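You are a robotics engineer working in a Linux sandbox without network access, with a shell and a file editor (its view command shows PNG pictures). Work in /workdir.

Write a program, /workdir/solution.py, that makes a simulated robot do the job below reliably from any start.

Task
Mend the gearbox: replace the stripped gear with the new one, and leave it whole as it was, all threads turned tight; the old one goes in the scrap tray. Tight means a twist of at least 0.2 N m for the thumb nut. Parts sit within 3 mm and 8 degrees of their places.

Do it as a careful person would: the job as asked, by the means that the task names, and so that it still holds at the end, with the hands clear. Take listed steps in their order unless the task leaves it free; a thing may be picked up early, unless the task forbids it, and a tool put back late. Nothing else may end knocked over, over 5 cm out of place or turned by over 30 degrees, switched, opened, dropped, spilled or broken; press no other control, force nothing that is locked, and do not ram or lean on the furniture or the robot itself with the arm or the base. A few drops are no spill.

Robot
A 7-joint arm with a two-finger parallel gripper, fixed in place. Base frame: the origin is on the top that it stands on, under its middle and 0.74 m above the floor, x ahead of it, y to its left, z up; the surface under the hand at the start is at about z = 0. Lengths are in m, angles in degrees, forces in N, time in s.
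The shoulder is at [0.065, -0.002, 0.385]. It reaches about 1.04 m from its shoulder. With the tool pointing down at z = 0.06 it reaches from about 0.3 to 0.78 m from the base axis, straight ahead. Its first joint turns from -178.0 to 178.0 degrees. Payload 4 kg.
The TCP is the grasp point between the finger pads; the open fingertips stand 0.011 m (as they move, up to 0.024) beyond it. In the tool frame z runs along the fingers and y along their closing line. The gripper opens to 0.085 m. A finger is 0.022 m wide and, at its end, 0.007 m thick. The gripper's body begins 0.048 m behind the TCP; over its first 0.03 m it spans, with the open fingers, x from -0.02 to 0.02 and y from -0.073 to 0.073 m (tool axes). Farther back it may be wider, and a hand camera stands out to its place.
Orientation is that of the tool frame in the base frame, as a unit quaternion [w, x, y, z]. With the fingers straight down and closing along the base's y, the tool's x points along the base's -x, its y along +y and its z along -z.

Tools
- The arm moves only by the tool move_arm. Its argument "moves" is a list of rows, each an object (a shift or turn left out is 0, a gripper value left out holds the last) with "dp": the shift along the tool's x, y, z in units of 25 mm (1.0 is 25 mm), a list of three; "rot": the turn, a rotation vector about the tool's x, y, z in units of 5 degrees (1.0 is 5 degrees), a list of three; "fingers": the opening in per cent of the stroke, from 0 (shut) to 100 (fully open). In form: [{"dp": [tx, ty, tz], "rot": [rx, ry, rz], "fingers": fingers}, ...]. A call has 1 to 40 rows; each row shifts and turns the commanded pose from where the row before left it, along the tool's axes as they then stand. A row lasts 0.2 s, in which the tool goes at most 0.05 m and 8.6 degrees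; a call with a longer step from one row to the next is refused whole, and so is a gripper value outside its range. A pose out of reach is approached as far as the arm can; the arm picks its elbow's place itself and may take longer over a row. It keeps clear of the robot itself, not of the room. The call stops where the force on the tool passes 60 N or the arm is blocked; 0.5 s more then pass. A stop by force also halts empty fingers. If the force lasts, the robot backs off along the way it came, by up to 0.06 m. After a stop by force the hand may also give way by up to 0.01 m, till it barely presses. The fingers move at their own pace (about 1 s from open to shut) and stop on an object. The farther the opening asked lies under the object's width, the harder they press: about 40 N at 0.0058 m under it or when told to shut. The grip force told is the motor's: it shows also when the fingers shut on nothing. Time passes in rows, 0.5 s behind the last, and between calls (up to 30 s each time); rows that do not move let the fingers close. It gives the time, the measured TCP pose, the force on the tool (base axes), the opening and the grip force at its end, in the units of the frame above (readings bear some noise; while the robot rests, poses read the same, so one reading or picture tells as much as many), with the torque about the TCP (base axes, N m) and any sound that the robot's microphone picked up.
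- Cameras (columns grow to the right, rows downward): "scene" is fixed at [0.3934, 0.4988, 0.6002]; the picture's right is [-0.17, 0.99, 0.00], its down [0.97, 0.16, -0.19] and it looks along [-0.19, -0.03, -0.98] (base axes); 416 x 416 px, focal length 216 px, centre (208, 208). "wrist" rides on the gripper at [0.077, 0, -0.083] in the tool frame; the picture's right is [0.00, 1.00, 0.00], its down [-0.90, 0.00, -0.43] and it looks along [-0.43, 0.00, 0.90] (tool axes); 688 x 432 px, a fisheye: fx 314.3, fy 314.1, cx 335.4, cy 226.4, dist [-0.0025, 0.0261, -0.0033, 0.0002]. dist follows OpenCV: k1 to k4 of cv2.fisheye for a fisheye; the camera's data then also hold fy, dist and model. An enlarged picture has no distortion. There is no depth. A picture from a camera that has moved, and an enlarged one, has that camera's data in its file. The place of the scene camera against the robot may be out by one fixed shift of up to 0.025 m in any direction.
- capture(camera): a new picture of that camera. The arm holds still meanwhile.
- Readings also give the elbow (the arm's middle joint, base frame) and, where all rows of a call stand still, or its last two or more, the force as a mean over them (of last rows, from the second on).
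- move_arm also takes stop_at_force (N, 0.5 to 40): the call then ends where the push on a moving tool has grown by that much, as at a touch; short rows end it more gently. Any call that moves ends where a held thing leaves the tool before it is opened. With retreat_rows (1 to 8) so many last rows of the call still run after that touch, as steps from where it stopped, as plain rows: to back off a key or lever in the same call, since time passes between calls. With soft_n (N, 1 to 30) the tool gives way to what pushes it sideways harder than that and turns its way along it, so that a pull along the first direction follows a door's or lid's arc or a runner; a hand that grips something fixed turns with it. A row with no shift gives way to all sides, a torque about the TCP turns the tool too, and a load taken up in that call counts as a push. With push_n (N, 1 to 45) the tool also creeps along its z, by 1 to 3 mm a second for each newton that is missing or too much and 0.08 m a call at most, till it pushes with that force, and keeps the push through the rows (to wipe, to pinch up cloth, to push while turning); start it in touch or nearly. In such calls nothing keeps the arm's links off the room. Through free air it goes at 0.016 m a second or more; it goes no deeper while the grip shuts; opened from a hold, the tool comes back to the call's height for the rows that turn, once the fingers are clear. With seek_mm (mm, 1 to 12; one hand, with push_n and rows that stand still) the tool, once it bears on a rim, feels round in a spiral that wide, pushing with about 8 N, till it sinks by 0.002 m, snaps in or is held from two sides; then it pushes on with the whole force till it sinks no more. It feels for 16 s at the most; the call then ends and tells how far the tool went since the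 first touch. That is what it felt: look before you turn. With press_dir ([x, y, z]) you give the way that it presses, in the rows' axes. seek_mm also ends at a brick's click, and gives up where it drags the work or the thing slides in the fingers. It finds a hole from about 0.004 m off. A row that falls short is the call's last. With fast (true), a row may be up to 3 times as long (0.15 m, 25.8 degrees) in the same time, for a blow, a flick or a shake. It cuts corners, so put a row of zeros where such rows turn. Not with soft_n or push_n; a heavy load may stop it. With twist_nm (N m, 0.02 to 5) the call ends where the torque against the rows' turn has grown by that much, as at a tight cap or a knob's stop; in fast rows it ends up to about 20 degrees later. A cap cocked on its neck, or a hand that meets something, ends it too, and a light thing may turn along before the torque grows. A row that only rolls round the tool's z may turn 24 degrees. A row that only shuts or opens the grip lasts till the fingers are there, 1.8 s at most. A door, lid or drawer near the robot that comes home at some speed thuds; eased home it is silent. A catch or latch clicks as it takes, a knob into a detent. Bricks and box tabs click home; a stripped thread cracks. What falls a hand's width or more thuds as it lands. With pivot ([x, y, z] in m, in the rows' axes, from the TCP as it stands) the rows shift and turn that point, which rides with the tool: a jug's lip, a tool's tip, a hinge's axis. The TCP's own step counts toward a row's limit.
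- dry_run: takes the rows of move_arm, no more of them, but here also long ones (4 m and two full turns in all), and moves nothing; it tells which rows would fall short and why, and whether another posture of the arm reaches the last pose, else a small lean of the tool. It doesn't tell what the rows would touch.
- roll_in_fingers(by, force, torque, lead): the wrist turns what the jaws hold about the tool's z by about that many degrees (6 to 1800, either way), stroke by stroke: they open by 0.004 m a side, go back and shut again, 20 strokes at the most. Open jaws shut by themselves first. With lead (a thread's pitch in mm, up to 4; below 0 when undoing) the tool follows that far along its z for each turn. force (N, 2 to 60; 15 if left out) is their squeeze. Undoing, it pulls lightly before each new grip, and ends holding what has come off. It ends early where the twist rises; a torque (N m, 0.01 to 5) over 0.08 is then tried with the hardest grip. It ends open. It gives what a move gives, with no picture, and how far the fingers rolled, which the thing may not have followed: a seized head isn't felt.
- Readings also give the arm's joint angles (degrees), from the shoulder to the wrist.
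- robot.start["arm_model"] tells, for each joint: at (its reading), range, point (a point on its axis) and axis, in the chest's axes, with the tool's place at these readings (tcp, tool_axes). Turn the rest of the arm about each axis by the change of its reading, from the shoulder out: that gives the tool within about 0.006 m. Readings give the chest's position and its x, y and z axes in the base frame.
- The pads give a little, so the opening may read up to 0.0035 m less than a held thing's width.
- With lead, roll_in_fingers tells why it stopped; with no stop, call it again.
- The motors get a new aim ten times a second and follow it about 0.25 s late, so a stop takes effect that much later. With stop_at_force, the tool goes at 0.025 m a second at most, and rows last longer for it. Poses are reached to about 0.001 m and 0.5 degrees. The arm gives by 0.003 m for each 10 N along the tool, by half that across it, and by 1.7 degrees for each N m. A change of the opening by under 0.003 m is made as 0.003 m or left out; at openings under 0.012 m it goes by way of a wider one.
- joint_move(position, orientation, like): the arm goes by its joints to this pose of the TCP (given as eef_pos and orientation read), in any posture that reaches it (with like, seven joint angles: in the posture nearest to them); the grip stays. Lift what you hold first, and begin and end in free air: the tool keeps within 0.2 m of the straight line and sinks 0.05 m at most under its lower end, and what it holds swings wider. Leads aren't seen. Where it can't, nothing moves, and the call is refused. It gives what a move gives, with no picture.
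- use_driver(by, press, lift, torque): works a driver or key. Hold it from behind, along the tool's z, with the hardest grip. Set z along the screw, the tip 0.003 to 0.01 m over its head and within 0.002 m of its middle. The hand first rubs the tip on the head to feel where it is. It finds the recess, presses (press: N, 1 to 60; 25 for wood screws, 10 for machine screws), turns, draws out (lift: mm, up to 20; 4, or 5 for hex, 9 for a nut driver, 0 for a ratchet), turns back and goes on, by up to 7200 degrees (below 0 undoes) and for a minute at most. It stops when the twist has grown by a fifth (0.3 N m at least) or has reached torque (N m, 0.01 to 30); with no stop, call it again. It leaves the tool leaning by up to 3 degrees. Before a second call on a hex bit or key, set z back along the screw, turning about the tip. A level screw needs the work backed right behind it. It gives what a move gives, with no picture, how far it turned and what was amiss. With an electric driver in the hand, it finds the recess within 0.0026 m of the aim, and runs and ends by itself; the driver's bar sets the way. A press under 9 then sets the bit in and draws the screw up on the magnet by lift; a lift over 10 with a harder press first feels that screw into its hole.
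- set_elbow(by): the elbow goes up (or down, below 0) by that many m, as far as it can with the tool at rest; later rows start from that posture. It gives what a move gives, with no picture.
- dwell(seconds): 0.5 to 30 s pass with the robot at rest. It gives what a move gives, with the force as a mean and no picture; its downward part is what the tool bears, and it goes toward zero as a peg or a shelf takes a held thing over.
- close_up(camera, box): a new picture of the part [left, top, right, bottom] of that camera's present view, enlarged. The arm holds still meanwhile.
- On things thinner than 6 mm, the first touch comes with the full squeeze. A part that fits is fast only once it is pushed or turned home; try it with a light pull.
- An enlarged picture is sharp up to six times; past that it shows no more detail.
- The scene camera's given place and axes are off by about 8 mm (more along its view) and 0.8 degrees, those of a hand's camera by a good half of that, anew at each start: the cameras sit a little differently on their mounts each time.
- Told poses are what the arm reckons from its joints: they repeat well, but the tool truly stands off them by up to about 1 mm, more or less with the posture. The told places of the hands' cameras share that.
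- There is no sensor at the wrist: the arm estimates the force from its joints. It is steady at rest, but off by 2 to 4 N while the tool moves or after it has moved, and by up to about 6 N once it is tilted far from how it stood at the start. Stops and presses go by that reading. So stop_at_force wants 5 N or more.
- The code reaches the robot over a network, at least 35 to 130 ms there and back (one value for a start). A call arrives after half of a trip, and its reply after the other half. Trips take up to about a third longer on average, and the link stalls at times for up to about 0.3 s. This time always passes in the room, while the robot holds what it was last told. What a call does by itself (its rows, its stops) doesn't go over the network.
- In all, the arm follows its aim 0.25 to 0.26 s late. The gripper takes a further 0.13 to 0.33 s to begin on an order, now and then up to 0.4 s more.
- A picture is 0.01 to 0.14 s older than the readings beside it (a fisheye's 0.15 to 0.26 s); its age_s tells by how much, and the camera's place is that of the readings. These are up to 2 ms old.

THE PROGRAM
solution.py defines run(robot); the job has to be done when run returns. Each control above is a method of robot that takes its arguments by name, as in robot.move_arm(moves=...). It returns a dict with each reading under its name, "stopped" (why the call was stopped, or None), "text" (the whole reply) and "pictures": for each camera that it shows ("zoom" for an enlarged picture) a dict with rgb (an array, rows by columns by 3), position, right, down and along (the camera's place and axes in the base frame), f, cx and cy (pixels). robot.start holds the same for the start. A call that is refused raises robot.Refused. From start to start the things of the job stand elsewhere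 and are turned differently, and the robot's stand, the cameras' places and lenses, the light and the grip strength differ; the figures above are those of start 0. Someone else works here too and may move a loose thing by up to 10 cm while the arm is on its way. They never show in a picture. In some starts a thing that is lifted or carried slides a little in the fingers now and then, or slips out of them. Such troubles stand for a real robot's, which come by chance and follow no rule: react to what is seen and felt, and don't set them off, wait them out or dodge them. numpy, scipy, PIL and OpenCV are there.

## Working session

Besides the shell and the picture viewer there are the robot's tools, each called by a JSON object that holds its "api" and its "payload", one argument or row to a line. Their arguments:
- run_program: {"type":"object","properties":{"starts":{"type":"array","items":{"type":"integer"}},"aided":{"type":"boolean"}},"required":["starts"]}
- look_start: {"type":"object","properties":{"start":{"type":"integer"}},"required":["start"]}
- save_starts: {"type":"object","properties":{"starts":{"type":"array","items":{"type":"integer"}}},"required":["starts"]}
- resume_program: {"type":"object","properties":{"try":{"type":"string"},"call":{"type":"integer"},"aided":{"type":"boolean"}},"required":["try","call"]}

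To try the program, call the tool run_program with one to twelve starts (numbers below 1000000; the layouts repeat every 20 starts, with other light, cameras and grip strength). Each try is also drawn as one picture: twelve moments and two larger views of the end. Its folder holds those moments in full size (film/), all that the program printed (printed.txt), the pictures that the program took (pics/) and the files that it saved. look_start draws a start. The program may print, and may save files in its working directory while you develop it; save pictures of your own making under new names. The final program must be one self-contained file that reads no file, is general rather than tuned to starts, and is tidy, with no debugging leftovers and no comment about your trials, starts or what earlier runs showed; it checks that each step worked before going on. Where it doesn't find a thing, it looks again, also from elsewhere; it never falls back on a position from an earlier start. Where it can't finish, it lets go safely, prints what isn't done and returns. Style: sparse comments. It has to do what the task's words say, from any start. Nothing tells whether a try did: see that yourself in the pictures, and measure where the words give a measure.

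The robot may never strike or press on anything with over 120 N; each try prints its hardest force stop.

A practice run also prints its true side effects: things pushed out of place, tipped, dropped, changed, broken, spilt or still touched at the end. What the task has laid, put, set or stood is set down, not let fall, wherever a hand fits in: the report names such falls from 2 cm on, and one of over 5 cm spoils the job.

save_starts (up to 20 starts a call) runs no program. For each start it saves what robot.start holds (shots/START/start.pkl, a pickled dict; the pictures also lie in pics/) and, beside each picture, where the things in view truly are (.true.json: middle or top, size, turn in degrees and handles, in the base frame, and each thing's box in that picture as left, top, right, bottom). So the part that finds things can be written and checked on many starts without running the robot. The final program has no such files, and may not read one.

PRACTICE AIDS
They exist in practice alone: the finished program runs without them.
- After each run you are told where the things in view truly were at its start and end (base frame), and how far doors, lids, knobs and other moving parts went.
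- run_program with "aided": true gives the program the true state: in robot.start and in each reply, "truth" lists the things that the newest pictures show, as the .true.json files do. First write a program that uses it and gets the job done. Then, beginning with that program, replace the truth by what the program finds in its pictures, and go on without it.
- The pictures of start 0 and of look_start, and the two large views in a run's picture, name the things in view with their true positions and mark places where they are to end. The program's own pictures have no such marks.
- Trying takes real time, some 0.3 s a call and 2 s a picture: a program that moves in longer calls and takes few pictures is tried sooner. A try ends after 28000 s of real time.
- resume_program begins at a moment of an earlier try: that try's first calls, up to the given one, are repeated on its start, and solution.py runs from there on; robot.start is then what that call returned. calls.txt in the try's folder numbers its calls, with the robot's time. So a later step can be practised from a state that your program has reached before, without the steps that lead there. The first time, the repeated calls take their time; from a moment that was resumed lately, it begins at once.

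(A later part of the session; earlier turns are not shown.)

```bash
cd /workdir; cat dev/p5_job.py
```

```text
# ---------------------------------------------------------------- job

TRAVEL = 118.0  # a carried part's lowest point clears the gearbox at this height
HOVER = 45.0
STROKE = 290.0
ROOM = (5, 24, 0), (1.5, 14, 0), (0, 8, 0), (0, 8, 4), (0, 8, 7)  # margin, spare opening and extra height of a grip
SHIFTS = sorted(([x, 0, -15 - z] for x in range(-8, 9, 2) for z in range(0, 13, 2)), key=lambda s: 2 * abs(s[0]) - s[2])
BACK_LEAN, FORE_LEAN = 38.0, 70.0  # leaning any farther brings the camera or the gripper down to the bench


def tipped(yaw, tilt):
    return turn(UP, yaw) @ turn(SIDE, -tilt)


def backed(tool, by=HOVER):
    return tool.shifted(8 * UP - (by - 8) * tool.R[:, 2])


def skew(R):
    """The tilt that a part, held with these axes in the tool frame, has when the tool points straight down."""
    return np.degrees(np.arctan2(-R[0, 2], -R[2, 2]))


def askew(R):
    """Whether a part so held has its axis toward a finger."""
    return abs(R[1, 2]) > 0.3


def least_tilt(R):
    """The tilt nearest to upright that a part so held can be given by leaning the hand."""
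    return min((wrap(skew(R) + lean) for lean in (np.clip(-skew(R), -BACK_LEAN, FORE_LEAN), FORE_LEAN)), key=abs)


def clamped(part, pose, tool):
    """The pose in the tool frame that a part lying so takes when the fingers shut on it."""
    held = tool.inverse() @ pose
    if askew(held.R):
        return held
    axis = (tool.R[2] if tilt_of(pose.R) < 10 else held.R[:, 2]) * [1, 0, 1]
    axis /= norm(axis)
    return Pose(held(part.middle) * [1, 0, 1] - axis * part.middle[2], np.array([np.cross(axis, SIDE), -SIDE, axis]).T)


class Job:
    def __init__(self, robot):
        self.robot = robot
        self.arm = Arm(robot)
        self.bench = Bench(self.arm)
        self.untouched = list(self.bench.fitted)
        self.part = self.held = self.last_seen = None
        self.blocked = []
        self.todo = ["finding the parts"]

    def grasps(self, part, pose, R, higher):
        """The tool poses with these axes, and the widths, at which the pads get a hold of the part lying so."""
        holds, play = part.holds(), 3 + 20 * abs(R[:, 1] @ pose.R[:, 2])
        if askew(R.T @ pose.R):
            across = (part.skin - part.middle) @ pose.R.T @ R[:, 1]
            centre = part.middle + pose.R.T @ R[:, 1] * (across.max() + across.min()) / 2
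            holds, play = [(centre, centre + np.outer(range(-3, 4), pose.R[2]), np.ptp(across))], 3
        for centre, contact, width in holds:
            tips, contact = hand_points(round(width + play)), pose(contact)
            tips = tips[tips[:, 2] > -20]
            for shift in SHIFTS:
                tool = Pose(pose(centre) + higher * UP + R @ shift, R)
                x, _, z = tool.local(contact).T
                if (((np.abs(x) < 10) & (z < fingertip(width) - 2)).sum() >= min(4, len(contact))
                        and tool(tips)[:, 2].min() > part.level(pose) + 1.5
                        and not within(part.solids, pose.local(tool(tips)), 0.5).any()):
                    yield tool, width
                    break

    def grips(self, part, pose):
        """Lists of yaws and leans with which to grip the part, the best first."""
        tilt, azimuth, r = tilt_of(pose.R), self.arm.azimuth(pose.p), self.arm.distance(pose.p)
        lean = 0 if 250 < r < 700 else np.degrees(np.arcsin(np.clip((r - np.clip(r, 290, 675)) / 320, -0.5, 0.7)))
        yaws = self.bench.yaws(135)
        if not part.round:
            yield [(azimuth + wrap(2 * (heading(pose.R[:, 0]) - azimuth)) / 2, lean)]
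            return
        if tilt < 10:
            yield [(yaw, lean) for yaw in (about(azimuth, (0, 15, 30)) if lean else yaws)]

        def cost(grip):
            R = hand(*grip).T @ pose.R
            return 20 * (abs(skew(R)) > 5) + abs(least_tilt(R)) + 0.3 * abs(grip[1]) + abs(wrap(grip[0] - azimuth)) / 20

        along = [heading(side * pose.R[:, 2]) for side in (1, -1)] if 10 <= tilt < 165 else yaws
        leans = {0, 20, -20, 35, -min(tilt, BACK_LEAN), min(tilt, FORE_LEAN - 5)}
        for options in (sorted(product(along, leans), key=cost), product(yaws, (0, 20, 35))):
            yield [(yaw, lean) for yaw, lean in options
                   if self.arm.at_ease(Pose(pose(part.middle) - 15 * hand(yaw, lean)[:, 2], hand(yaw, lean)))]

    def free_grips(self, part, pose, straight):
        for grips in self.grips(part, pose):
            turns = [hand(*grip) for grip in grips if not (straight and askew(hand(*grip).T @ pose.R))]
            for (margin, spare, higher), R in product(ROOM, turns):
                for tool, width in self.grasps(part, pose, R, higher):
                    gap = min(round(width + spare), 85)
                    if self.bench.clear(tool, gap, part, margin, backed(tool)):
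                        yield tool, width, gap

    def plan(self, part, pose, straight=False):
        """The best free way to grip the part, unlike those that met something: tool pose, width and opening."""
        first = None
        for grip in self.free_grips(part, pose, straight):
            if not any(norm(grip[0].p - t.p) < 15 and norm(rotvec(grip[0].R.T @ t.R)) < 35 for t in self.blocked):
                return grip
            first = first or grip
        if not first:
            raise Cramped(f"there is no way to grip the {part.name}")
        return first

    def drag(self, part):
        """Draws the bridge into the open, with the shut fingertips hooked between its ribs."""
        arm, bench, pose = self.arm, self.bench, part.pose
        across, body = heading(pose.R[:, 0]) + 90, pose(part.body)
        ways = []
        for by, yaw, aside in product((40, 55, 70, 90), (across, across + 180), (0, 35, -35)):
            way = toward(yaw + aside) * by
            rib = pose(part.middle) * FLAT - 3.5 * toward(yaw) + UP * body[:, 2].max()
            tool = Pose(rib + UP * fingertip(0), hand(yaw))
            swept = np.vstack([body + way * share for share in (0.4, 0.7, 1, 1.2)])
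            met = [solids for solids, at in bench.bodies(part) if within(solids, at.local(swept), 1).any()]
            if all(solids is NUT for solids in met) and bench.clear(tool, 0, part, 0, backed(tool)):
                with suppress(Cramped):
                    self.plan(part, pose.shifted(0.75 * way))
                    ways.append((len(met), len(ways), tool, way))
        if not ways:
            raise Cramped(f"there is no way to grip the {part.name}")
        _, _, tool, way = min(ways)
        arm.travel(backed(tool, 20), self.height(), gap=0)
        arm.go(tool.shifted(-25 * UP), step=4, touch=6)
        arm.send([{}] * 5 + arm.rows(arm.pose.shifted(way), 1.5), push_n=8)
        part.pose = None
        arm.rise(self.height(), step=15)

    def check_grip(self, part, width, slack=4):
        if not width - slack < self.arm.gap < width + slack:
            self.arm.grip(width + 12)
            self.bench.missed = [part.pose] + self.bench.missed[:1]
            raise Trouble(f"the fingers missed the {part.name}")

    def close_on(self, part, width):
        arm = self.arm
        arm.grip(0)
        self.held = clamped(part, part.pose, arm.pose)
        self.check_grip(part, width, width - 5 if askew(self.held.R) else 4)
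        self.part, part.pose, arm.holding = part, None, arm.gap
        self.blocked, self.bench.missed = [], []

    def height(self, *others):
        """The height of the TCP at which the hand and its load clear the gearbox, also with these other axes."""
        depths = [self.part.depth(R @ self.held.R) - R[2] @ self.held.p
                  for R in (self.arm.pose.R, *others) if self.arm.holding]
        return TRAVEL + max([26] + depths)

    def pull(self, goal):
        if self.arm.go(goal, step=8, touch=22):
            raise Stuck(f"the {self.part.name} doesn't come free")

    def lift(self):
        short = self.height() - self.arm.aim.p[2]
        if short > 2:
            self.pull(self.arm.aim.shifted(short * UP))

    def let_go(self):
        arm, part = self.arm, self.part
        part.pose = arm.pose @ self.held
        arm.grip(arm.gap + 16)
        arm.rise(arm.pose.p[2] + HOVER, step=15, rest=2)

    def on_stud(self, part):
        x, y, z = self.bench.box.local(part.pose.p)
        return part in self.bench.nuts and np.hypot(abs(x) - STUD_X, y) < 5 and z > 80 and tilt_of(part.pose.R) < 12

    def pick(self, part):
        """Finds the part and lifts it in whatever grip it allows."""
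        arm, bench = self.arm, self.bench
        known = part in self.untouched
        self.untouched = [p for p in self.untouched if p is not part]
        fallen = False
        for _ in range(9):
            lost = part.pose is None
            if lost:
                known, fallen = False, True
                bench.search(part, self.last_seen)
            self.last_seen = part.pose(part.middle)
            if not part.round and tilt_of(part.pose.R) > 135:
                raise Trouble(f"the {part.name} lies on its back")
            if self.on_stud(part):
                self.unscrew(part)
                return self.lift()
            try:
                tool, width, gap = self.plan(part, part.pose)
            except Cramped:
                if part.round:
                    bench.mistaken += [self.last_seen] * lost
                    raise
                self.drag(part)
                continue
            arm.travel(backed(tool), self.height(), gap=gap)
            arm.raise_elbow()
            if not known:
                if bench.confirm(part, fallen=fallen):
                    known = norm(part.pose(part.middle) - self.last_seen) < 8
                else:
                    bench.mistaken += [self.last_seen] * lost
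                continue
            try:
                if arm.go(tool, step=8, touch=12):
                    self.blocked.append(tool)
                    raise Trouble(f"the fingers met something at the {part.name}")
                self.close_on(part, width)
            except Trouble:
                arm.go(backed(arm.pose), step=10, touch=22)
                raise
            if tilt_of(-tool.R) > 10:
                self.pull(arm.aim.shifted(8 * UP))
                self.pull(backed(tool))
            return self.lift()
        raise Trouble(f"the {part.name} can't be made out from close by")

    def fetch(self, part):
        """Lifts the part in a straight grip; sets it down and grips it anew as often as that takes."""
        for _ in range(7):
            if self.arm.holding:
                self.lift()
            else:
                self.pick(part)
            if tilt_of(-self.held.R) < 6 and abs(self.held.p[2] - part.grip) < 11:
                return
            self.park(part)
        raise Trouble(f"the {part.name} can't be set upright")

    def inspect(self):
        """Sees how the part now sits between the fingers."""
        arm, part = self.arm, self.part
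        pads = Pose(np.array([0, 0, 15.0]), np.eye(3))
        guesses = [arm.pose @ Pose(pads.p + [0, 0, slid], turn(SIDE, pitch)) @ pads.inverse() @ self.held
                   for slid in (0, 6, 12, -6) for pitch in (0, 7, -7, 15, -15)]
        close = arm.zoom(guesses[0](part.middle), part.radius + 10)
        pose, share = recognise(close, part, guesses, 9, 0.6, [4, 4, 4, 0.7, 5, 0.7])
        if share > MATCH:
            self.held = arm.pose.inverse() @ Pose(pose.p, trued(pose.R, guesses[0].R[:, 2], 2.5))

    def descend(self, goal, force, beyond=6):
        """Lets the part down toward the goal till it bears; returns how far over the goal that is."""
        tool = goal @ self.held.inverse()
        self.arm.go(tool.shifted(-beyond * UP), step=4, touch=force)
        return (self.arm.pose @ self.held).p[2] - goal.p[2]

    def hover(self, goal, clearance):
        """Brings the part over the goal and looks at it; tells whether it has kept its angle in the fingers."""
        arm, tool, before = self.arm, goal @ self.held.inverse(), skew(self.held.R)
        arm.travel(tool.shifted(UP * (clearance + 14)), self.height(tool.R, hand(0)), step=25)
        arm.raise_elbow()
        self.inspect()
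        return abs(wrap(skew(self.held.R) - before)) < 4

    def can_right(self, part, pose):
        """Whether the part, lying so, can be gripped in a way that brings it nearer to upright."""
        with suppress(Trouble):
            R = self.plan(part, pose, straight=True)[0].R.T @ pose.R
            return part.settle(abs(least_tilt(R)) + 5) < tilt_of(pose.R) - 10
        return False

    def resting_place(self, part):
        """A free place for the held part, as upright as this grip allows, and the tilt that it will take there."""
        arm, bench, held = self.arm, self.bench, skew(self.held.R)
        spots = bench.places(part)
        for share in (1, 0.8, 0.6, 0):
            tilt = wrap(held + share * wrap(least_tilt(self.held.R) - held))
            rest = part.settle(abs(tilt) + 5)
            if 0 < share < 1 and rest >= part.settle(abs(held)):
                continue
            for spot, yaw in product(spots[::1 if abs(held) < 25 else 3], bench.yaws(120 if part.round else 1)):
                goal = part.resting(spot, tipped(yaw, np.copysign(max(abs(tilt), rest), tilt)))
                tool = goal @ self.held.inverse()
                if not arm.at_ease(tool) or not bench.clear(tool.shifted(6 * UP), round(arm.gap + 16), part, 8,
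                                                            tool.shifted(HOVER * UP)):
                    continue
                if not rest or self.can_right(part, part.resting(spot, tipped(yaw, np.copysign(rest, tilt)))):
                    return goal, rest
        raise Trouble(f"there is no place to put the {part.name}")

    def put_aside(self, part):
        """Sets down in the open a part that is held askew, tipped toward upright."""
        arm, bench = self.arm, self.bench
        R = max((hand(bench.yaw) @ turn([roll, 0, 0]) for roll in (25, -25)), key=lambda R: (R @ self.held.R)[2, 2])
        for spot in bench.places(part):
            tool = Pose(spot + 40 * UP, R)
            if bench.clear(tool, round(arm.gap + 16), part, 10, tool.shifted(HOVER * UP)):
                arm.travel(tool.shifted(HOVER * UP), self.height(R) + 15, step=25)
                arm.go(tool.shifted(-20 * UP), step=4, touch=6)
                self.let_go()
                part.pose, self.last_seen = None, spot
                return
        raise Trouble(f"there is no place to put the {part.name}")

    def park(self, part):
        if askew(self.held.R):
            return self.put_aside(part)
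        goal, rest = self.resting_place(part)
        if not self.hover(goal, 45):
            goal, rest = self.resting_place(part)
        self.arm.travel((goal @ self.held.inverse()).shifted(UP * 45), self.height(hand(0)), step=10)
        over = self.descend(goal, 6, 20)
        if over > 7:
            self.bench.taken = self.bench.taken[-2:] + [goal.p * FLAT]
            raise Trouble(f"the place for the {part.name} isn't free")
        self.let_go()
        self.last_seen = part.pose.p
        falls = rest or tilt_of(goal.R) > 10 or over < -4.5
        part.pose = None if falls else standing(part.pose.p * FLAT, heading(part.pose.R[:, 0]))

    def scrap(self, gear):
        arm, bench, tray = self.arm, self.bench, self.bench.tray
        if tray.pose is not None:
            self.last_seen = tray.pose.p
            self.hover(standing(tray.pose.p, bench.yaw), TRAVEL)
            load = self.held(gear.skin)
            bench.confirm(tray, 35, [Block(load.min(0), load.max(0))])
        if tray.pose is None:
            self.park(gear)
            bench.search(tray, self.last_seen)
            raise Trouble("the scrap tray had been moved")
        goal = standing(tray.pose.p * FLAT + 4 * UP, bench.yaw)
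        arm.travel((goal @ self.held.inverse()).shifted(40 * UP), self.height(), step=25)
        if self.descend(goal, 6) > 8:
            raise Trouble("the gear met something in the scrap tray")
        self.let_go()

    def scrapped(self):
        bench = self.bench
        for thing in (bench.tray, bench.old):
            bench.search(thing, thing.pose.p)
        return (np.abs(bench.tray.pose.local(bench.old.pose(bench.old.middle))) < [50, 40, 45]).all()

    def mount(self, part):
        arm, bench = self.arm, self.bench
        seat, nut = bench.seat(part), part in bench.nuts
        top = STUD_TOP if nut or part is bench.bridge else SHAFT_TOP
        goal = standing(seat.p * FLAT + UP * THREAD_TOP, arm.azimuth(seat.p)) if nut else standing(seat.p, bench.yaw)
        self.hover(goal, top - goal.p[2] + 5)
        if abs(skew(self.held.R)) > 12:
            raise Trouble(f"the {part.name} has turned in the fingers")
        arm.go((goal @ self.held.inverse()).shifted(UP * (top - goal.p[2] + 5)), step=10)
        for tries_left in (2, 1, 0):
            if self.descend(goal, 8 if tries_left == 2 else 12) < 2.5:
                break
            if not tries_left:
                raise Trouble(f"the {part.name} doesn't go home")
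            arm.send([{}] * 3, push_n=8, seek_mm=4)
            goal = Pose((arm.pose @ self.held).p * FLAT + goal.p * UP, goal.R)
        if nut:
            self.screw_on(part)
        else:
            self.let_go()
        part.pose = seat
        if not bench.confirm(part, 8) or norm(part.pose.p - seat.p) > 3 or tilt_of(part.pose.R) > 6:
            raise Trouble(f"the {part.name} doesn't sit in its place")
        part.pose = seat

    def wind_up(self, nut, foot, roll):
        """Brings the open fingers round the nut, with the wrist rolled for the next stroke."""
        arm = self.arm
        tool = Pose(foot + UP * nut.grip, hand(arm.azimuth(foot) + roll))
        arm.send([fingers(nut.width + 8)] + roll_rows(roll - arm.roll()))
        if norm(arm.pose.p - tool.p) > 1 and arm.go(tool, step=8, touch=15):
            raise Trouble("the fingers met something at the thumb nut")

    def unscrew(self, nut):
        arm, local = self.arm, self.bench.box.local(nut.pose.p)
        foot = self.bench.box([np.copysign(STUD_X, local[0]), 0, local[2]])
        arm.travel(Pose(foot + UP * (nut.grip + 32), hand(arm.azimuth(foot))), TRAVEL + 26, gap=nut.width + 12)
        arm.raise_elbow()
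        for _ in range(14):
            self.wind_up(nut, foot, -STROKE / 2)
            arm.send([fingers(0)] + roll_rows(STROKE))
            self.check_grip(nut, nut.width)
            z = arm.pose.p[2]
            arm.send([{"dp": [0, 0, -2 / 25]}] * 2 + [{}] * 2)
            if arm.pose.p[2] - z > 2.7 and abs(arm.force[2]) < 5.5:
                nut.pose = standing(arm.pose.p - UP * nut.grip)
                return self.close_on(nut, nut.width)
            arm.go(arm.pose.shifted(UP * (z - arm.pose.p[2])))
            foot[2] = min(foot[2] + PITCH * STROKE / 360, THREAD_TOP + 1)
        arm.grip(nut.width + 12)
        raise Trouble("the thumb nut doesn't come off")

    def screw_on(self, nut):
        arm, seat = self.arm, self.bench.seat(nut)
        foot = seat.p * FLAT + UP * THREAD_TOP
        nut.pose = standing(foot)
        arm.grip(nut.width + 8)
        arm.go(Pose(foot + UP * nut.grip, hand(arm.azimuth(foot))))
        for _ in range(18):
            self.wind_up(nut, foot, STROKE / 2)
            arm.send([fingers(0), {"dp": [0, 0, 1.2 / 25]}] + roll_rows(-STROKE), twist_nm=0.25)
            self.check_grip(nut, nut.width)
            foot[2] = max(foot[2] - PITCH * (STROKE / 2 - arm.roll()) / 360, seat.p[2])
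            if arm.stopped and foot[2] < seat.p[2] + 2:
                arm.read(self.robot.roll_in_fingers(by=60, force=40, torque=0.3, lead=PITCH))
                if "twist" in arm.stopped:
                    arm.grip(nut.width + 12)
                    return arm.rise(arm.pose.p[2] + HOVER, step=15, rest=2)
        arm.grip(nut.width + 12)
        raise Trouble("the thumb nut doesn't get tight")

    def persist(self, step, part):
        """Fetches the part and does the step with it; after a mishap, looks again and starts over."""
        arm, mishaps = self.arm, Counter()
        while sum(mishaps.values()) < 12 and max(mishaps.values(), default=0) < 4:
            try:
                self.fetch(part)
                return step(part)
            except (Trouble, self.robot.Refused) as trouble:
                print(f"{part.name}: {trouble}")
                mishaps[str(trouble)] += 0.5 if isinstance(trouble, Dropped) else 1
                if isinstance(trouble, Dropped):
                    arm.grip(part.width + 12)
                    self.last_seen = arm.pose.p
                elif isinstance(trouble, Stuck):
                    self.let_go()
                if not arm.holding:
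                    part.pose = None
        raise Trouble(f"the {part.name} can't be managed")

    def work(self):
        bench = self.bench
        for look in (bench.find_gearbox, bench.survey):
            try:
                look()
            except Trouble as trouble:
                print(f"looking again: {trouble}")
                look()
        steps = [(f"taking off the {part.name}", self.park, part) for part in bench.fitted[:-1]]
        steps += [("scrapping the stripped gear", self.scrap, bench.old)]
        steps += [(f"fitting the {part.name}", self.mount, part)
                  for part in [bench.new, bench.black, bench.blue, bench.disc, bench.bridge] + bench.nuts]
        self.todo = [text for text, _, _ in steps] + ["checking the scrap tray"]
        for _, step, part in steps:
            self.persist(step, part)
            self.todo.pop(0)
        for _ in range(3):
            if self.scrapped():
                return self.todo.clear()
            self.persist(self.scrap, bench.old)

    def withdraw(self):
        """Puts down whatever is still held, on the spot if need be, and lifts the hand clear."""
        arm = self.arm
        steps = [self.lift, lambda: self.park(self.part)] * 3
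        steps += [lambda: arm.go(arm.pose.shifted(-UP * arm.pose.p[2]), step=4, touch=6), self.let_go]
        for step in steps:
            with suppress(Trouble, self.robot.Refused):
                if arm.holding:
                    step()
        with suppress(Trouble, self.robot.Refused):
            arm.rise(250)


def run(robot):
    job = Job(robot)
    try:
        job.work()
    except Exception as trouble:
        print(f"Stopped: {trouble}.")
    job.withdraw()
    print("Not done: " + "; ".join(job.todo) + "." if job.todo else "The gearbox is mended.")
```

```bash
cd /workdir; cat dev/p1_shapes.py dev/p2_vision.py; cat dev/h.py dev/x7.py
```

```text
# ---------------------------------------------------------------- shapes

@dataclass
class Round:
    r: float
    z0: float
    z1: float
    teeth: float = 0.0
    x: float = 0.0
    hollow: bool = False

    def inside(self, P, margin=0.0):
        near = (P[..., 0] - self.x) ** 2 + P[..., 1] ** 2 < (self.r - self.teeth / 2 + margin) ** 2
        return near & (P[..., 2] > self.z0 - margin) & (P[..., 2] < self.z1 + margin)

    def edges(self, eye, pitch):
        face = self.z1 if eye[2] > self.z0 else self.z0
        for z in (self.z0, self.z1):
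            for r in {self.r, self.r - self.teeth} if z == face else {self.r}:
                a = np.linspace(0, 2 * np.pi, max(12, int(6.3 * r / pitch)), endpoint=False)
                c, s = np.cos(a), np.sin(a)
                yield np.c_[self.x + r * c, r * s, z + 0 * a], np.c_[-s, c, 0 * a], 3.1 if self.teeth else 1.0
        d = np.hypot(eye[0] - self.x, eye[1])
        if not self.hollow and d > 1.5 * self.r:
            for side in (-1, 1):
                a = np.arctan2(eye[1], eye[0] - self.x) + side * np.arccos(self.r / d)
                foot = np.array([self.x + self.r * np.cos(a), self.r * np.sin(a), self.z0])
                yield line(foot, foot + UP * (self.z1 - self.z0), pitch)

    def skin(self):
        a = np.linspace(0, 2 * np.pi, 24, endpoint=False)
        return np.vstack([np.c_[self.x + self.r * np.cos(a), self.r * np.sin(a), z + 0 * a]
                          for z in (self.z0, self.z1)])


@dataclass
class Block:
    lo: tuple
    hi: tuple
    hollow: bool = False

    def inside(self, P, margin=0.0):
        return ((P > np.subtract(self.lo, margin)) & (P < np.add(self.hi, margin))).all(-1)

    def edges(self, eye, pitch):
        corners = self.skin()
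        for i in range(8):
            for bit in (1, 2, 4):
                if not i & bit:
                    yield line(corners[i], corners[i | bit], 2 * pitch)

    def skin(self):
        return np.array([[(self.hi if i >> k & 1 else self.lo)[k] for k in range(3)] for i in range(8)], float)


class Pan:
    """The scrap tray: an open box with rounded corners."""
    hollow = False
    half, corner, height = np.array([65, 55]), 7, 29.5
    loops = (0, 1.5), (0, height), (2.5, height), (3.2, 4)  # inset and height of its edges

    def inside(self, P, margin=0.0):
        out = norm(np.maximum(np.abs(P[..., :2]) - self.half + self.corner, 0), axis=-1) - self.corner
        z = P[..., 2]
        return (out < margin) & (z > -margin) & (z < self.height + margin) & (np.minimum(-out, z) < 3 + margin)

    def edges(self, eye, pitch):
        for (inset, z), yaw in product(self.loops, range(0, 360, 90)):
            x, y = self.half[::-1] if yaw % 180 else self.half
            yield line(*standing(UP * z, yaw)([[x - inset, s * (y - self.corner), 0] for s in (-1, 1)]), 2 * pitch)

    def skin(self):
        return Block((*-self.half, 0), (*self.half, self.height)).skin()


def line(a, b, pitch):
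    n = int(norm(b - a) / pitch)
    s = (np.arange(n)[:, None] + 0.5) / max(n, 1)
    return a + s * (b - a), np.tile((b - a) / norm(b - a), (n, 1)), 1.0


def within(solids, P, margin=0.0):
    hit = np.zeros(P.shape[:-1], bool)
    for solid in solids:
        if not solid.hollow:
            hit |= solid.inside(P, margin)
    return hit


def hidden(solids, P, eye, steps, margin):
    ray = eye - P
    ray /= norm(ray, axis=1, keepdims=True)
    return within(solids, P[:, None] + steps[:, None] * ray[:, None], margin).any(1)


def fingertip(gap):
    """How far the fingertips stand beyond the TCP at this opening."""
    return np.sqrt(57.0 ** 2 - (gap / 2 - 6.0) ** 2) - 33.0


def finger_blocks(gap):
    h, tip = gap / 2, fingertip(gap)
    spans = [(11, h, h + 7.5, tip - 38, tip), (14, h + 6, h + 17, tip - 38, tip - 10),
             (20, h + 1, h + 26, tip - 75, tip - 32), (22, 0, 73, -90, -46)]
    return [Block((-x, min(s * y0, s * y1), z0), (x, max(s * y0, s * y1), z1))
            for x, y0, y1, z0, z1 in spans for s in (-1, 1)]


@lru_cache(64)
def hand_points(gap):
    """Points on the outside of the fingers, the gripper's body, its camera and the wrist."""
    blocks = finger_blocks(gap) + [Block((-38, -42, -145), (38, 42, -80)), Block((38, -25, -115), (98, 25, -68)),
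                                   Block((-44, -44, -350), (44, 44, -145))]
    points = []
    for block in blocks:
        spans = [np.linspace(a, b, int((b - a) / 6) + 2) for a, b in zip(block.lo, block.hi)]
        grid = np.stack(np.meshgrid(*spans), -1).reshape(-1, 3)
        points.append(grid[~block.inside(grid, -0.1)])
    return np.vstack(points)


def bore(height, r=3.27, x=0.0):
    return Round(r, 0, height, x=x, hollow=True)


def lifted(solids, x, z):
    return [replace(s, x=s.x + x, z0=s.z0 + z, z1=s.z1 + z) if isinstance(s, Round)
            else Block(tuple(np.add(s.lo, (x, 0, z))), tuple(np.add(s.hi, (x, 0, z)))) for s in solids]


@dataclass(eq=False)
class Thing:
    name: str
    solids: list
    colour: str
    blot: tuple  # seen from above: half length, half width, radius
    seat: tuple = (0, 0)  # x and z of its foot in the gearbox
    home: tuple = (0, 0)  # x and y beside the gearbox where it is best laid aside
    grip: float = 0.0  # height of the TCP over its foot
    width: float = 0.0
    pose: Pose = None

    def __post_init__(self):
        self.skin = np.vstack([s.skin() for s in self.solids])
        self.middle = (self.skin.min(0) + self.skin.max(0)) / 2
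        self.radius = norm(self.skin - self.middle, axis=1).max()
        points = np.random.default_rng(0).uniform(self.skin.min(0), self.skin.max(0), (1500, 3))
        self.body = points[within(self.solids, points)]
        self.round, self.rests = not self.blot[0], [0, 90, 180]
        if self.round:
            solid = [s for s in self.solids if not s.hollow]
            centre = np.average([s.z0 + s.z1 for s in solid], weights=[s.r ** 2 * (s.z1 - s.z0) for s in solid]) / 2
            self.energy = [self.depth(turn(SIDE, tilt)) + centre * np.cos(np.radians(tilt)) for tilt in range(181)]
            self.rests = sorted({self.settle(tilt) for tilt in range(181)})

    def settle(self, tilt):
        """The tilt at which it comes to lie when let go at this one."""
        if not self.round:
            return 0
        tilt = min(int(tilt), 180)
        lowest = min((tilt, max(tilt - 1, 0), min(tilt + 1, 180)), key=self.energy.__getitem__)
        return tilt if lowest == tilt else self.settle(lowest)

    def stances(self, yaw, fallen):
        """The ways in which it may lie: on the level or, after a fall, also propped on something."""
        if self.round:
            tilts = self.rests + [t for t in range(20, 180, 20) if fallen and min(abs(t - r) for r in self.rests) > 5]
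            return [turn(UP, yaw) @ turn(SIDE, tilt) for tilt in tilts
                    for yaw in np.arange(0, 360, 17 / max(np.sin(np.radians(tilt)), 0.01))]
        rolls, pitches = ((0, 25, -25, 55, -55, 90, -90, 180), (0, 9, -9)) if fallen else ([0], [0])
        return [turn(UP, yaw + turned) @ turn(SIDE, pitch) @ turn([1, 0, 0], roll)
                for roll, pitch, turned in product(rolls, pitches, (0, -2.5, 2.5, -5, 5))]

    def holds(self):
        """Where it can be gripped, the best first: the pads' middle, the line that they bear on, and the width."""
        if not self.round:
            return [((x, 0, self.grip - 15), np.outer(range(1, 15), UP) + [x, 0, 0], self.width) for x in (0, 30, -30)]
        waist = min(self.solids, key=lambda s: abs(2 * s.r - self.width))
        wheel = max(self.solids, key=lambda s: s.r)
        return [(z * UP, np.outer(np.arange(s.z0 + 0.5, s.z1), UP), 2 * s.r)
                for s, z in [(waist, self.grip - 15)] + [(wheel, (wheel.z0 + wheel.z1) / 2)] * (wheel is not waist)]

    def depth(self, R):
        """How far its lowest point lies under its origin when turned by R."""
        return -(self.skin @ R[2]).min()

    def level(self, pose):
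        """The height of what it lies on."""
        z = pose.p[2] - self.depth(pose.R)
        return next((known for known in (0, PLATE.hi[2]) if abs(z - known) < 7), z)

    def raised(self, pose):
        """The pose, lifted out of what it lies on if it was seen too low."""
        return pose.shifted(UP * max(0, self.level(pose) - pose.p[2] + self.depth(pose.R)))

    def distance(self, P):
        """How far the points lie from it, seen from above."""
        half_length, half_width, radius = self.blot
        frame = standing(self.pose(self.middle) * FLAT, heading(self.pose.R[:, 0]))
        return norm(np.maximum(np.abs(frame.local(P * FLAT)) - [half_length, half_width, 0], 0), axis=-1) - radius

    def resting(self, at, R):
        """The pose with its middle over the point, and its lowest point at that height."""
        return Pose(at - (R @ self.middle) * FLAT + UP * self.depth(R), R)


PITCH, STUD_X, STUD_TOP, SHAFT_TOP, THREAD_TOP = 1.0, 86.0, 101.0, 90.0, 95.0
CHAMFER = bore(0, 4.6)
GEAR = [Round(26, 0, 7, 2), Round(13.5, 7, 23, 2), Round(8, 23, 50), bore(50), CHAMFER]
BLACK = [Round(28.5, 0, 7, 2), Round(13.5, 7, 23, 2), Round(8, 23, 41), bore(41), CHAMFER]
BLUE = [Round(28.5, 0, 7, 2), Round(11, 7, 18), bore(18), CHAMFER]
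DISC = [Round(26, 0, 2), Round(9, 2, 14), bore(14), CHAMFER, Round(20.2, 2, 2, hollow=True)]
NUT = [Round(6.9, 0, 8), Round(13.15, 8, 17), bore(0, 4.3), Round(3.27, 17, 17, hollow=True)]
BRIDGE = [Block((-100, -14, 0), (100, 14, 4)), Block((-50, -14, 4), (50, -11.8, 15)),
          Block((-50, 11.8, 4), (50, 14, 15))] + [bore(4, 3.4, x) for x in (-STUD_X, -40, 0, 40, STUD_X)]
PLATE = Block((-104, -48, 30), (104, 48, 33))
FRAME = [Block((-104, -48, 0), (104, 48, 33)), Block((-125, -12, 0), (125, 12, 6))] + [
    Round(r, 33, top, x=x) for x, r, top in ((-STUD_X, 6, STUD_TOP), (-40, 3, SHAFT_TOP), (0, 3, SHAFT_TOP),
                                             (40, 3, SHAFT_TOP), (STUD_X, 6, STUD_TOP))]
CLOSED = lifted(BRIDGE, 0, 85) + lifted(NUT, STUD_X, 89) + lifted(NUT, -STUD_X, 89) + [PLATE]


# ---------------------------------------------------------------- pictures

class View:
    """A picture with its camera; fix is the camera's shift and turn against its told place."""

    def __init__(self, picture, fix, tool=None, gap=85.0):
        self.rgb = np.asarray(picture["rgb"])
        self.log = np.log(self.rgb.astype(np.float32) + 25)
        self.f = np.array([picture["f"], picture.get("fy", picture["f"])])
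        self.centre = np.array([picture["cx"], picture["cy"]])
        self.dist = picture.get("dist") if picture.get("model") == "fisheye" else None
        axes = Rotation.from_matrix(np.array([picture[k] for k in ("right", "down", "along")]).T).as_matrix()
        self.told = Pose(1000 * np.asarray(picture["position"]), axes)
        self.tool, self.blocks, self.ranges = tool, finger_blocks(gap), None
        self.set_fix(fix)

    def set_fix(self, fix):
        self.camera = self.told @ Pose(np.asarray(fix[:3]), turn(fix[3:]))

    def pixel(self, P):
        c = self.camera.local(P)
        if self.dist is None:
            return c[..., :2] / np.maximum(c[..., 2:], 1.0) * self.f + self.centre - 0.5
        r = norm(c[..., :2], axis=-1, keepdims=True) + 1e-9
        t = np.arctan2(r, c[..., 2:])
        t = t * np.polyval([*self.dist[::-1], 1.0], t * t)
        return c[..., :2] / r * t * self.f + self.centre - 0.5

    def on_level(self, uv, z):
        m = (np.asarray(uv, float) + 0.5 - self.centre) / self.f
        if self.dist is not None:
            t = r = norm(m) + 1e-9
            for _ in range(8):
                t = r / np.polyval([*self.dist[::-1], 1.0], t * t)
            m = m / r * np.tan(min(t, 1.5))
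        ray = self.camera.R @ [m[0], m[1], 1.0]
        return self.camera.p + ray * (z - self.camera.p[2]) / min(ray[2], -1e-3)

    def scale(self, P):
        """Pixels per mm at the point P."""
        return norm(self.pixel(P + self.camera.R[:, 0]) - self.pixel(P))

    def screen(self, bodies, point):
        """Notes where the bodies stand in front of the point's surroundings, in an enlarged picture."""
        uv = np.stack(np.meshgrid(*[np.arange(0, n, 8) for n in self.rgb.shape[1::-1]]), -1)
        rays = np.dstack([(uv + 0.5 - self.centre) / self.f, np.ones(uv.shape[:2])]) @ self.camera.R.T
        self.ranges = np.full(uv.shape[:2], 1e4, np.float32)
        bodies = [(solids, pose) for solids, pose in bodies if norm(pose.p - point) < 200]
        for distance in self.camera.local(point)[2] + np.arange(10, -115, -2.5):
            for solids, pose in bodies:
                self.ranges[within(solids, pose.local(self.camera.p + distance * rays), 0.5)] = distance

    def shows(self, P, border=3):
        uv = self.pixel(P)
        seen = ((uv > border) & (uv < np.array(self.rgb.shape[1::-1]) - border)).all(-1)
        if self.dist is not None:
            seen &= norm(uv - self.centre, axis=-1) < 0.47 * self.rgb.shape[1]
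        if self.ranges is not None:
            u, v = np.clip(uv / 8 + 0.5, 0, np.array(self.ranges.shape[::-1]) - 1).astype(int).T
            seen &= self.camera.local(P)[:, 2] < self.ranges[v, u] + 8
        if self.tool is not None:
            eye, Q = self.tool.local(self.camera.p), self.tool.local(P)
            ray = (Q - eye) / norm(Q - eye, axis=-1, keepdims=True)
            far = norm(Q - eye, axis=-1)
            for block in self.blocks:
                with np.errstate(divide="ignore", invalid="ignore"):
                    a, b = (np.subtract(block.lo, 0.4) - eye) / ray, (np.add(block.hi, 0.4) - eye) / ray
                enter, leave = np.minimum(a, b).max(-1), np.maximum(a, b).min(-1)
                seen &= ~((enter < leave) & (enter < far) & (leave > 0))
        return seen

    def sample(self, image, uv):
        uv = uv.astype(np.float32)
        return cv2.remap(image, uv[..., 0], uv[..., 1], cv2.INTER_LINEAR, borderMode=cv2.BORDER_REPLICATE)


def outline(view, solids, pose, pitch):
    """The edge points of the solids that this view shows: points, tangents and lengths to average over."""
    eye = pose.local(view.camera.p)
    pieces = [piece for solid in solids for piece in solid.edges(eye, pitch)]
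    P, T = np.vstack([p for p, _, _ in pieces]), np.vstack([t for _, t, _ in pieces])
    span = np.concatenate([np.full(len(p), s) for p, _, s in pieces])
    keep = view.shows(pose(P))
    P, T, span = P[keep], T[keep], span[keep]
    keep = np.flatnonzero(~hidden(solids, P, eye, np.r_[0.4:6:0.5, 6:70:1.2], -0.05))
    cells = np.round(view.pixel(pose(P[keep])) / (pitch * view.scale(pose.p))) @ [1, 1j]
    keep = keep[np.unique(cells, return_index=True)[1]]
    return P[keep], T[keep], span[keep]


def in_picture(view, pose, P, T):
    uv = view.pixel(pose(P))
    along = (view.pixel(pose(P + 0.1 * T)) - uv) * 10
    across = along[:, ::-1] * [-1, 1] / (norm(along, axis=1, keepdims=True) + 1e-9)
    return uv, along, across


def saturate(contrast):
    return contrast ** 2 / (contrast ** 2 + 0.12 ** 2)


class Sweep:
    """Slides outlines over a picture, by up to reach, to where they meet the most edges."""

    def __init__(self, view, point, reach, grain):
        self.view, self.pitch = view, 2.5 * grain
        scale = view.scale(point)
        self.k = min(1.0, 1 / (0.7 * grain * scale))
        self.n = int(reach * scale * self.k) + 1
        small = cv2.resize(view.log, None, fx=self.k, fy=self.k, interpolation=cv2.INTER_AREA)
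        small = cv2.GaussianBlur(small, (0, 0), 1.2)
        gx, gy = (cv2.Sobel(small, cv2.CV_32F, *d) * 0.45 for d in ((1, 0), (0, 1)))
        slopes = [norm(gx * np.cos(a) + gy * np.sin(a), axis=2) for a in np.arange(12) * np.pi / 12]
        self.maps = [np.pad(saturate(s) * s ** 2 / (s ** 2 + slopes[i - 6] ** 2 + 1e-6), self.n + 1)
                     for i, s in enumerate(slopes)]

    def __call__(self, thing, pose):
        view, size = self.view, 2 * self.n + 1
        P, T, _ = outline(view, thing.solids, pose, self.pitch)
        if len(P) < 10:
            return -1e9, pose
        uv, _, across = in_picture(view, pose, P, T)
        bins = np.round(np.arctan2(across[:, 1], across[:, 0]) * 12 / np.pi).astype(int) % 12
        total = np.zeros((size, size), np.float32)
        for (u, v), b in zip(np.round((uv + 0.5) * self.k + 0.5).astype(int), bins):
            total += self.maps[b][v:v + size, u:u + size]
        shift = (np.array(np.unravel_index(total.argmax(), total.shape))[::-1] - self.n) / self.k
        middle = pose(thing.middle)
        moved = view.on_level(view.pixel(middle) + shift, middle[2]) - middle
        return (total.max() - 0.3 * len(P)) / np.sqrt(len(P)), pose.shifted(moved)


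def nearest_edges(view, solids, pose, reach):
    P, T, span = outline(view, solids, pose, 1.2)
    if len(P) < 10:
        return P, np.zeros((len(P), 2)), np.zeros((len(P), 2)), np.zeros(len(P))
    uv, along, across = in_picture(view, pose, P, T)
    scale = view.scale(pose.p)
    step = max(0.6, reach * scale / 6)
    offsets = np.arange(-8, 9) * step
    grid = (uv[:, None, None] + offsets[:, None, None] * across[:, None, None]
            + (np.linspace(-0.42, 0.42, 6) * span[:, None])[:, None, :, None] * along[:, None, None])
    blurred = cv2.GaussianBlur(view.log, (0, 0), max(0.8, step))
    profile = view.sample(blurred, grid.reshape(len(P), -1, 2)).reshape(len(P), 17, 6, 3).mean(2)
    slope = norm(profile[:, 2:] - profile[:, :-2], axis=2) * 1.5
    peak = (slope[:, 1:-1] >= slope[:, :-2]) & (slope[:, 1:-1] >= slope[:, 2:])
    strength = peak * saturate(slope[:, 1:-1]) * np.exp(-(offsets[2:-2] / (reach * scale + 0.5)) ** 2)
    rows, best = np.arange(len(P)), (strength * slope[:, 1:-1] ** 0.3).argmax(1)
    a, b, c = (slope[rows, best + i] for i in range(3))
    found = offsets[best + 2] + step * np.clip(0.5 * (a - c) / np.minimum(a - 2 * b + c, -1e-6), -0.5, 0.5)
    return P, uv + found[:, None] * across, across / scale, strength[rows, best]


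def refine(views, solids, place, sigma, reaches=(1.5, 1.0, 0.7, 0.5, 0.35, 0.35), start=0.0):
    """Fits the parameters of place(x) to the edges. Returns x, the share of the edges that match, and a score."""
    sigma = np.asarray(sigma, float)
    x = np.zeros(len(sigma)) + start
    for reach in reaches:
        pose = place(x)
        matches = [nearest_edges(view, solids, pose, reach) for view in views]
        strength = np.concatenate([m[3] for m in matches])

        def misses(y):
            at = place(y)
            return np.concatenate([((view.pixel(at(P)) - uv) * across).sum(1)
                                   for view, (P, uv, across, _) in zip(views, matches)])

        for _ in range(3):
            miss = misses(x)
            J = np.stack([(misses(x + 0.01 * e) - miss) / 0.01 for e in np.eye(len(x))], 1)
            w = strength / (1 + (miss / (0.4 * reach)) ** 2) / 0.4 ** 2
            x = x - np.linalg.solve(J.T * w @ J + np.diag(sigma ** -2), J.T @ (w * miss) + x / sigma ** 2)
    agree = strength * np.exp(-(misses(x) / 0.3) ** 2)
    across = np.vstack([m[2] for m in matches])
    weakest = eigh(across.T * agree @ across, across.T @ across + 1e-6 * np.eye(2))[0][0]
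    share = min(agree.sum() / max(len(agree), 30), 1.6 * weakest)  # a mere straight edge matches in one direction only
    return x, share, (share - 0.15) * np.sqrt(len(agree))


def swung(thing, pose, by, shift=0.0):
    """The pose, turned about the thing's middle by this rotation vector."""
    R = pose.R @ turn(by)
    return Pose(pose(thing.middle) + shift - R @ thing.middle, R)


def recognise(view, thing, guesses, reach, grain, sigma, likely=lambda pose: True):
    """The best pose of the thing near one of the guesses, and the share of its edges that match."""
    sweep = Sweep(view, guesses[0](thing.middle), reach, grain)
    reaches = np.maximum(grain * np.array([2.2, 1.6, 1.2, 0.9, 0.7, 0.5, 0.4, 0.4]), 0.35)
    fits = [(-np.inf, 0.0, guesses[0])]
    for _ in range(2):
        ranked = [pose for _, pose in sorted((sweep(thing, guess) for guess in guesses), key=lambda found: -found[0])]
        stances = [round(tilt_of(pose.R) / 30) for pose in ranked]
        for pose in (ranked[i] for i, stance in enumerate(stances) if i < 3 or stance not in stances[:i]):
            x, share, score = refine([view], thing.solids, lambda x: swung(thing, pose, x[3:], x[:3]), sigma, reaches)
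            fit = swung(thing, pose, x[3:], x[:3])
            fits.append((score if likely(fit) else score / 2, share, fit))
        _, share, best = max(fits, key=lambda fit: fit[0])
        if not 0.15 < share < 0.45 or sigma[3] < 5:
            break
        guesses = [swung(thing, best, [a, b, 0]) for a, b in product((-10, -5, 0, 5, 10), repeat=2) if a or b]
    return best, share


CELL = 2.5


def floor_grid(centre, half=550):
    steps = np.arange(-half, half, CELL)
    x, y = np.meshgrid(steps, steps)
    return centre + np.stack([x, y, 0 * x], -1)


def tint(log, colour):
    r, g, b = np.moveaxis(log, -1, 0)
    chroma = log.max(-1) - log.min(-1)
    shade = {"red": r - 2 * g + b, "yellow": g - b - np.abs(r - g) / 2, "blue": b - r,
             "light": g - np.maximum(chroma - 0.25, 0), "dark": -g - chroma}[colour]
    return np.clip(2 * shade, 0 if colour in ("red", "yellow", "blue") else -0.6, 1)


def blots(view, thing, z):
    """Places at this height where the picture has a patch of the thing's colour and size, with score and yaw."""
    grid = floor_grid(view.camera.p * FLAT + UP * z)
    seen = view.shows(grid)
    log = view.sample(view.log, view.pixel(grid))
    shade = tint(log - np.median(log[seen], 0), thing.colour) * seen
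    half_length, half_width, radius = thing.blot
    patch = floor_grid(np.zeros(3), CELL * (int((half_length + half_width + radius + 16) / CELL) + 1))
    yaws = [0] if thing.round else range(0, 180, 5)
    scores = []
    for yaw in yaws:
        out = norm(np.maximum(np.abs(patch @ turn(UP, yaw)) - [half_length, half_width, 0], 0), axis=-1) - radius
        core, rim = out <= 0, (out > 5) & (out < 16)
        scores.append(cv2.filter2D(shade, -1, core / core.sum() - rim / rim.sum()))
    score = np.max(scores, 0)
    peaks = (score == ndimage.maximum_filter(score, 15)) & (score > 0.17) & seen
    return [(score[i, j], grid[i, j], yaws[np.argmax([s[i, j] for s in scores])]) for i, j in np.argwhere(peaks)]


def off_colour(view, thing, pose):
    """The share of the thing's silhouette that has a colour which the thing can't have."""
    P = pose(thing.body)
    P = P[view.shows(P)]
    if not len(P):
        return 1.0
    r, g, b = view.sample(view.log, view.pixel(P)[None])[0].T
    gaudy = np.ptp([r, g, b], axis=0) > 0.5
    return {"red": r - g < 0.2, "yellow": g - b < 0.1, "blue": r - b > 0.3, "light": gaudy,
            "dark": gaudy | (g > 4.5)}[thing.colour].mean()


class Chart:
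    """The bench from above: where it is bare, and where something large and unknown stands."""

    def __init__(self, box):
        self.box, self.cells = box, floor_grid(np.zeros(3))
        self.bare = np.zeros(self.cells.shape[:2], bool)
        self.known = FRAME[0].inside(self.cells, 25)
        self.free = self.unknown = None

    def add(self, view):
        grid = self.box(self.cells)
        soft = cv2.GaussianBlur(view.log, (0, 0), 0.9)
        slope = np.sqrt(sum(cv2.Sobel(soft, cv2.CV_32F, *d) ** 2 for d in ((1, 0), (0, 1))).mean(2)) / 4
        smooth = view.shows(grid) & (view.sample(slope, view.pixel(grid)) < 0.09)
        areas, _ = ndimage.label(ndimage.binary_erosion(smooth, iterations=4))
        near = areas[(norm(self.cells, axis=-1) < 170) & (areas > 0)]
        if len(near):
            self.bare |= ndimage.binary_dilation(areas == np.bincount(near).argmax(), iterations=4)
        self.measure()

    def explain(self, thing):
        self.known |= thing.distance(self.box(self.cells)) < 20
        self.measure()

    def measure(self):
        def depth(mask):
            return ndimage.distance_transform_edt(mask) * CELL

        inside = depth(~self.bare & ~self.known)
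        self.free = depth(self.bare)
        self.unknown = np.maximum(inside, 48) - depth(inside < 48)  # below 0 outside; small things drop out

    def read(self, field, P):
        cells = (self.box.local(P) - self.cells[0, 0])[..., 1::-1] / CELL
        return ndimage.map_coordinates(field, np.moveaxis(np.atleast_2d(cells), -1, 0), order=1, mode="nearest")




# ---- dev harness
import pickle, traceback, time, sys
np.set_printoptions(precision=1, suppress=True, linewidth=200)
LOG = open('log.txt', 'w')
def log(*a):
    LOG.write(' '.join(str(x) for x in a) + '\n'); LOG.flush()
_print = print
def print(*a):
    log('PRINT', *a); _print(*a)
TN = {'bridge': 'bearing bridge', 'gearbox': 'bearing bridge', 'scrap tray': 'scrap'}
class Proxy:
    def __init__(s, r): s.r = r; s.start = r.start; s.Refused = r.Refused; s.o = r.start; s.n = 0; s.k = 0
    def __getattr__(s, name):
        def call(**kw):
            s.n += 1
            who = '<'.join(f.name for f in traceback.extract_stack()[-2::-1] if f.name not in ('send', 'go', 'call', 'run', 'work', 'persist', '<module>', '_run'))[:44]
            try: o = getattr(s.r, name)(**kw)
            except s.Refused as e: log(s.n, name, 'REFUSED', e); raise
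            s.o = o
            if name in ('capture', 'close_up'):
                s.pic = list(o['pictures'].values())[0]
                if name == 'capture': s.save('wide')
            else:
                opt = {k: v for k, v in kw.items() if k != 'moves'}
                ex = [l for l in o['text'].split('\n') if l.split(':')[0] not in KNOWN and not (o['stopped'] and l.startswith('stopped'))]
                log(s.n, f"{o['t']:.0f}", name if name != 'move_arm' else '', who, opt or '', 'p', np.array(o['eef_pos']) * 1000, 'F', o['ft_force'], 'Mz', o['moment'][2], 'gap', round(o['opening'] * 1000, 1), 'q', np.array(o['joint angles']).astype(int), (o['stopped'] or '')[:70], ex or '')
            return o
        return call
    def save(s, tag, **more):
        s.k += 1; a = s.job.arm; b = s.job.bench.box
        pickle.dump(dict(pic=s.pic, p=a.pose.p, R=a.pose.R, gap=a.gap, fix=a.fix, truth=s.o.get('truth'), box=b and (b.p, b.R), poses=[t.pose and (t.pose.p, t.pose.R) for t in s.job.bench.things], **more), open('%03d_%s.pkl' % (s.k, tag), 'wb'))
    def true(s, thing, p):
        T = [t for t in s.o.get('truth') or [] if t['name'] == TN.get(thing.name, thing.name)]
        if not T: return None, None
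        t = min(T, key=lambda t: norm(np.array(t.get('centre', t.get('top'))) * 1000 - p))
        return np.array(t.get('centre', t.get('top'))) * 1000, t
KNOWN = ['t', 'eef_pos', 'orientation', 'ft_force', 'mean force', 'moment', 'opening', 'gripper_force', 'joint angles', 'elbow', "joints allow a turn about the tool's z of", 'chest position', 'chest axes']
_recognise, _calibrate, _run = recognise, calibrate, run
def recognise(view, thing, guesses, reach, grain, sigma, *more):
    t0 = time.process_time(); pose, share = _recognise(view, thing, guesses, reach, grain, sigma, *more)
    who = sys._getframe(1).f_code.co_name
    if who in ('calibrate',): return pose, share
    PX.save(who + '_' + thing.name.replace(' ', '')[:8], name=thing.name, guesses=[(g.p, g.R) for g in guesses], args=(reach, grain, sigma), pose=(pose.p, pose.R), share=share)
    c, t = PX.true(thing, pose(thing.middle)); c = c if c is None else c + UP * {'gearbox': -25, 'scrap tray': 10}.get(thing.name, 0)
    log('  SEE', PX.k, who, thing.name, 'share %.2f' % share, 'off%.0f' % (10 * off_colour(view, thing, pose)) + ('' if not more or more[0](pose) else 'FLOAT'), pose.p, 'tilt %.0f' % tilt_of(pose.R), 'dguess', pose.p - guesses[0].p, *(() if c is None else ('ERR', pose(thing.middle) - c, 'tilt', t.get('tilt'), 'yaw', t.get('yaw'))), '%.1fs' % (time.process_time() - t0))
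    return pose, share
def calibrate(views, box, nut):
    fix, box = _calibrate(views, box, nut); log('CAL', np.round(fix, 2).tolist(), box.p, '%.2f' % heading(box.R[:, 0])); return fix, box
_init = Job.__init__
def _i(self, robot): robot.job = self; _init(self, robot)
Job.__init__ = _i
_work0 = Job.work
def _w(self):
    try: _work0(self)
    except Trouble: raise
    except Exception: log(traceback.format_exc()); _print('EXCEPTION', traceback.format_exc()[-300:]); raise
Job.work = _w
def run(robot):
    global PX
    PX = Proxy(robot)
    try: _run(PX)
    except Exception: log(traceback.format_exc()); _print('EXCEPTION', traceback.format_exc()[-300:])


# fixture: the whole job, with parts let go at random moments of their carries
import os
START = int(os.getcwd().split('start')[-1]); RNG = np.random.default_rng(START)
_send = Arm.send
def _s(self, rows, **options):
    job = PX.job; names = [f.name for f in traceback.extract_stack()]
    if (self.holding and len(rows) > 2 and 'withdraw' not in names and ('lift' in names or 'travel' in names)
            and job.part.round and RNG.random() < 0.1):
        k = RNG.integers(0, len(rows) - 1); rows = [dict(r) for r in rows[:k + 3]]; rows[k].update(fingers(self.gap + 8))
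        part = job.part; self.holding = 0.0; _send(self, rows, **options)
        PX.dwell(seconds=1); PX.capture(camera='wrist'); c, t = PX.true(part, self.pose.p)
        log('INJECT', part.name, [n for n in ('lift', 'park', 'mount', 'scrap') if n in names], job.bench.box.local(self.pose.p).round(), '->',
            *(('unseen',) if c is None else (job.bench.box.local(c).round(), 'tilt', t.get('tilt'))))
        raise Dropped('test drop')
    return _send(self, rows, **options)
if START >= 100: Arm.send = _s
```

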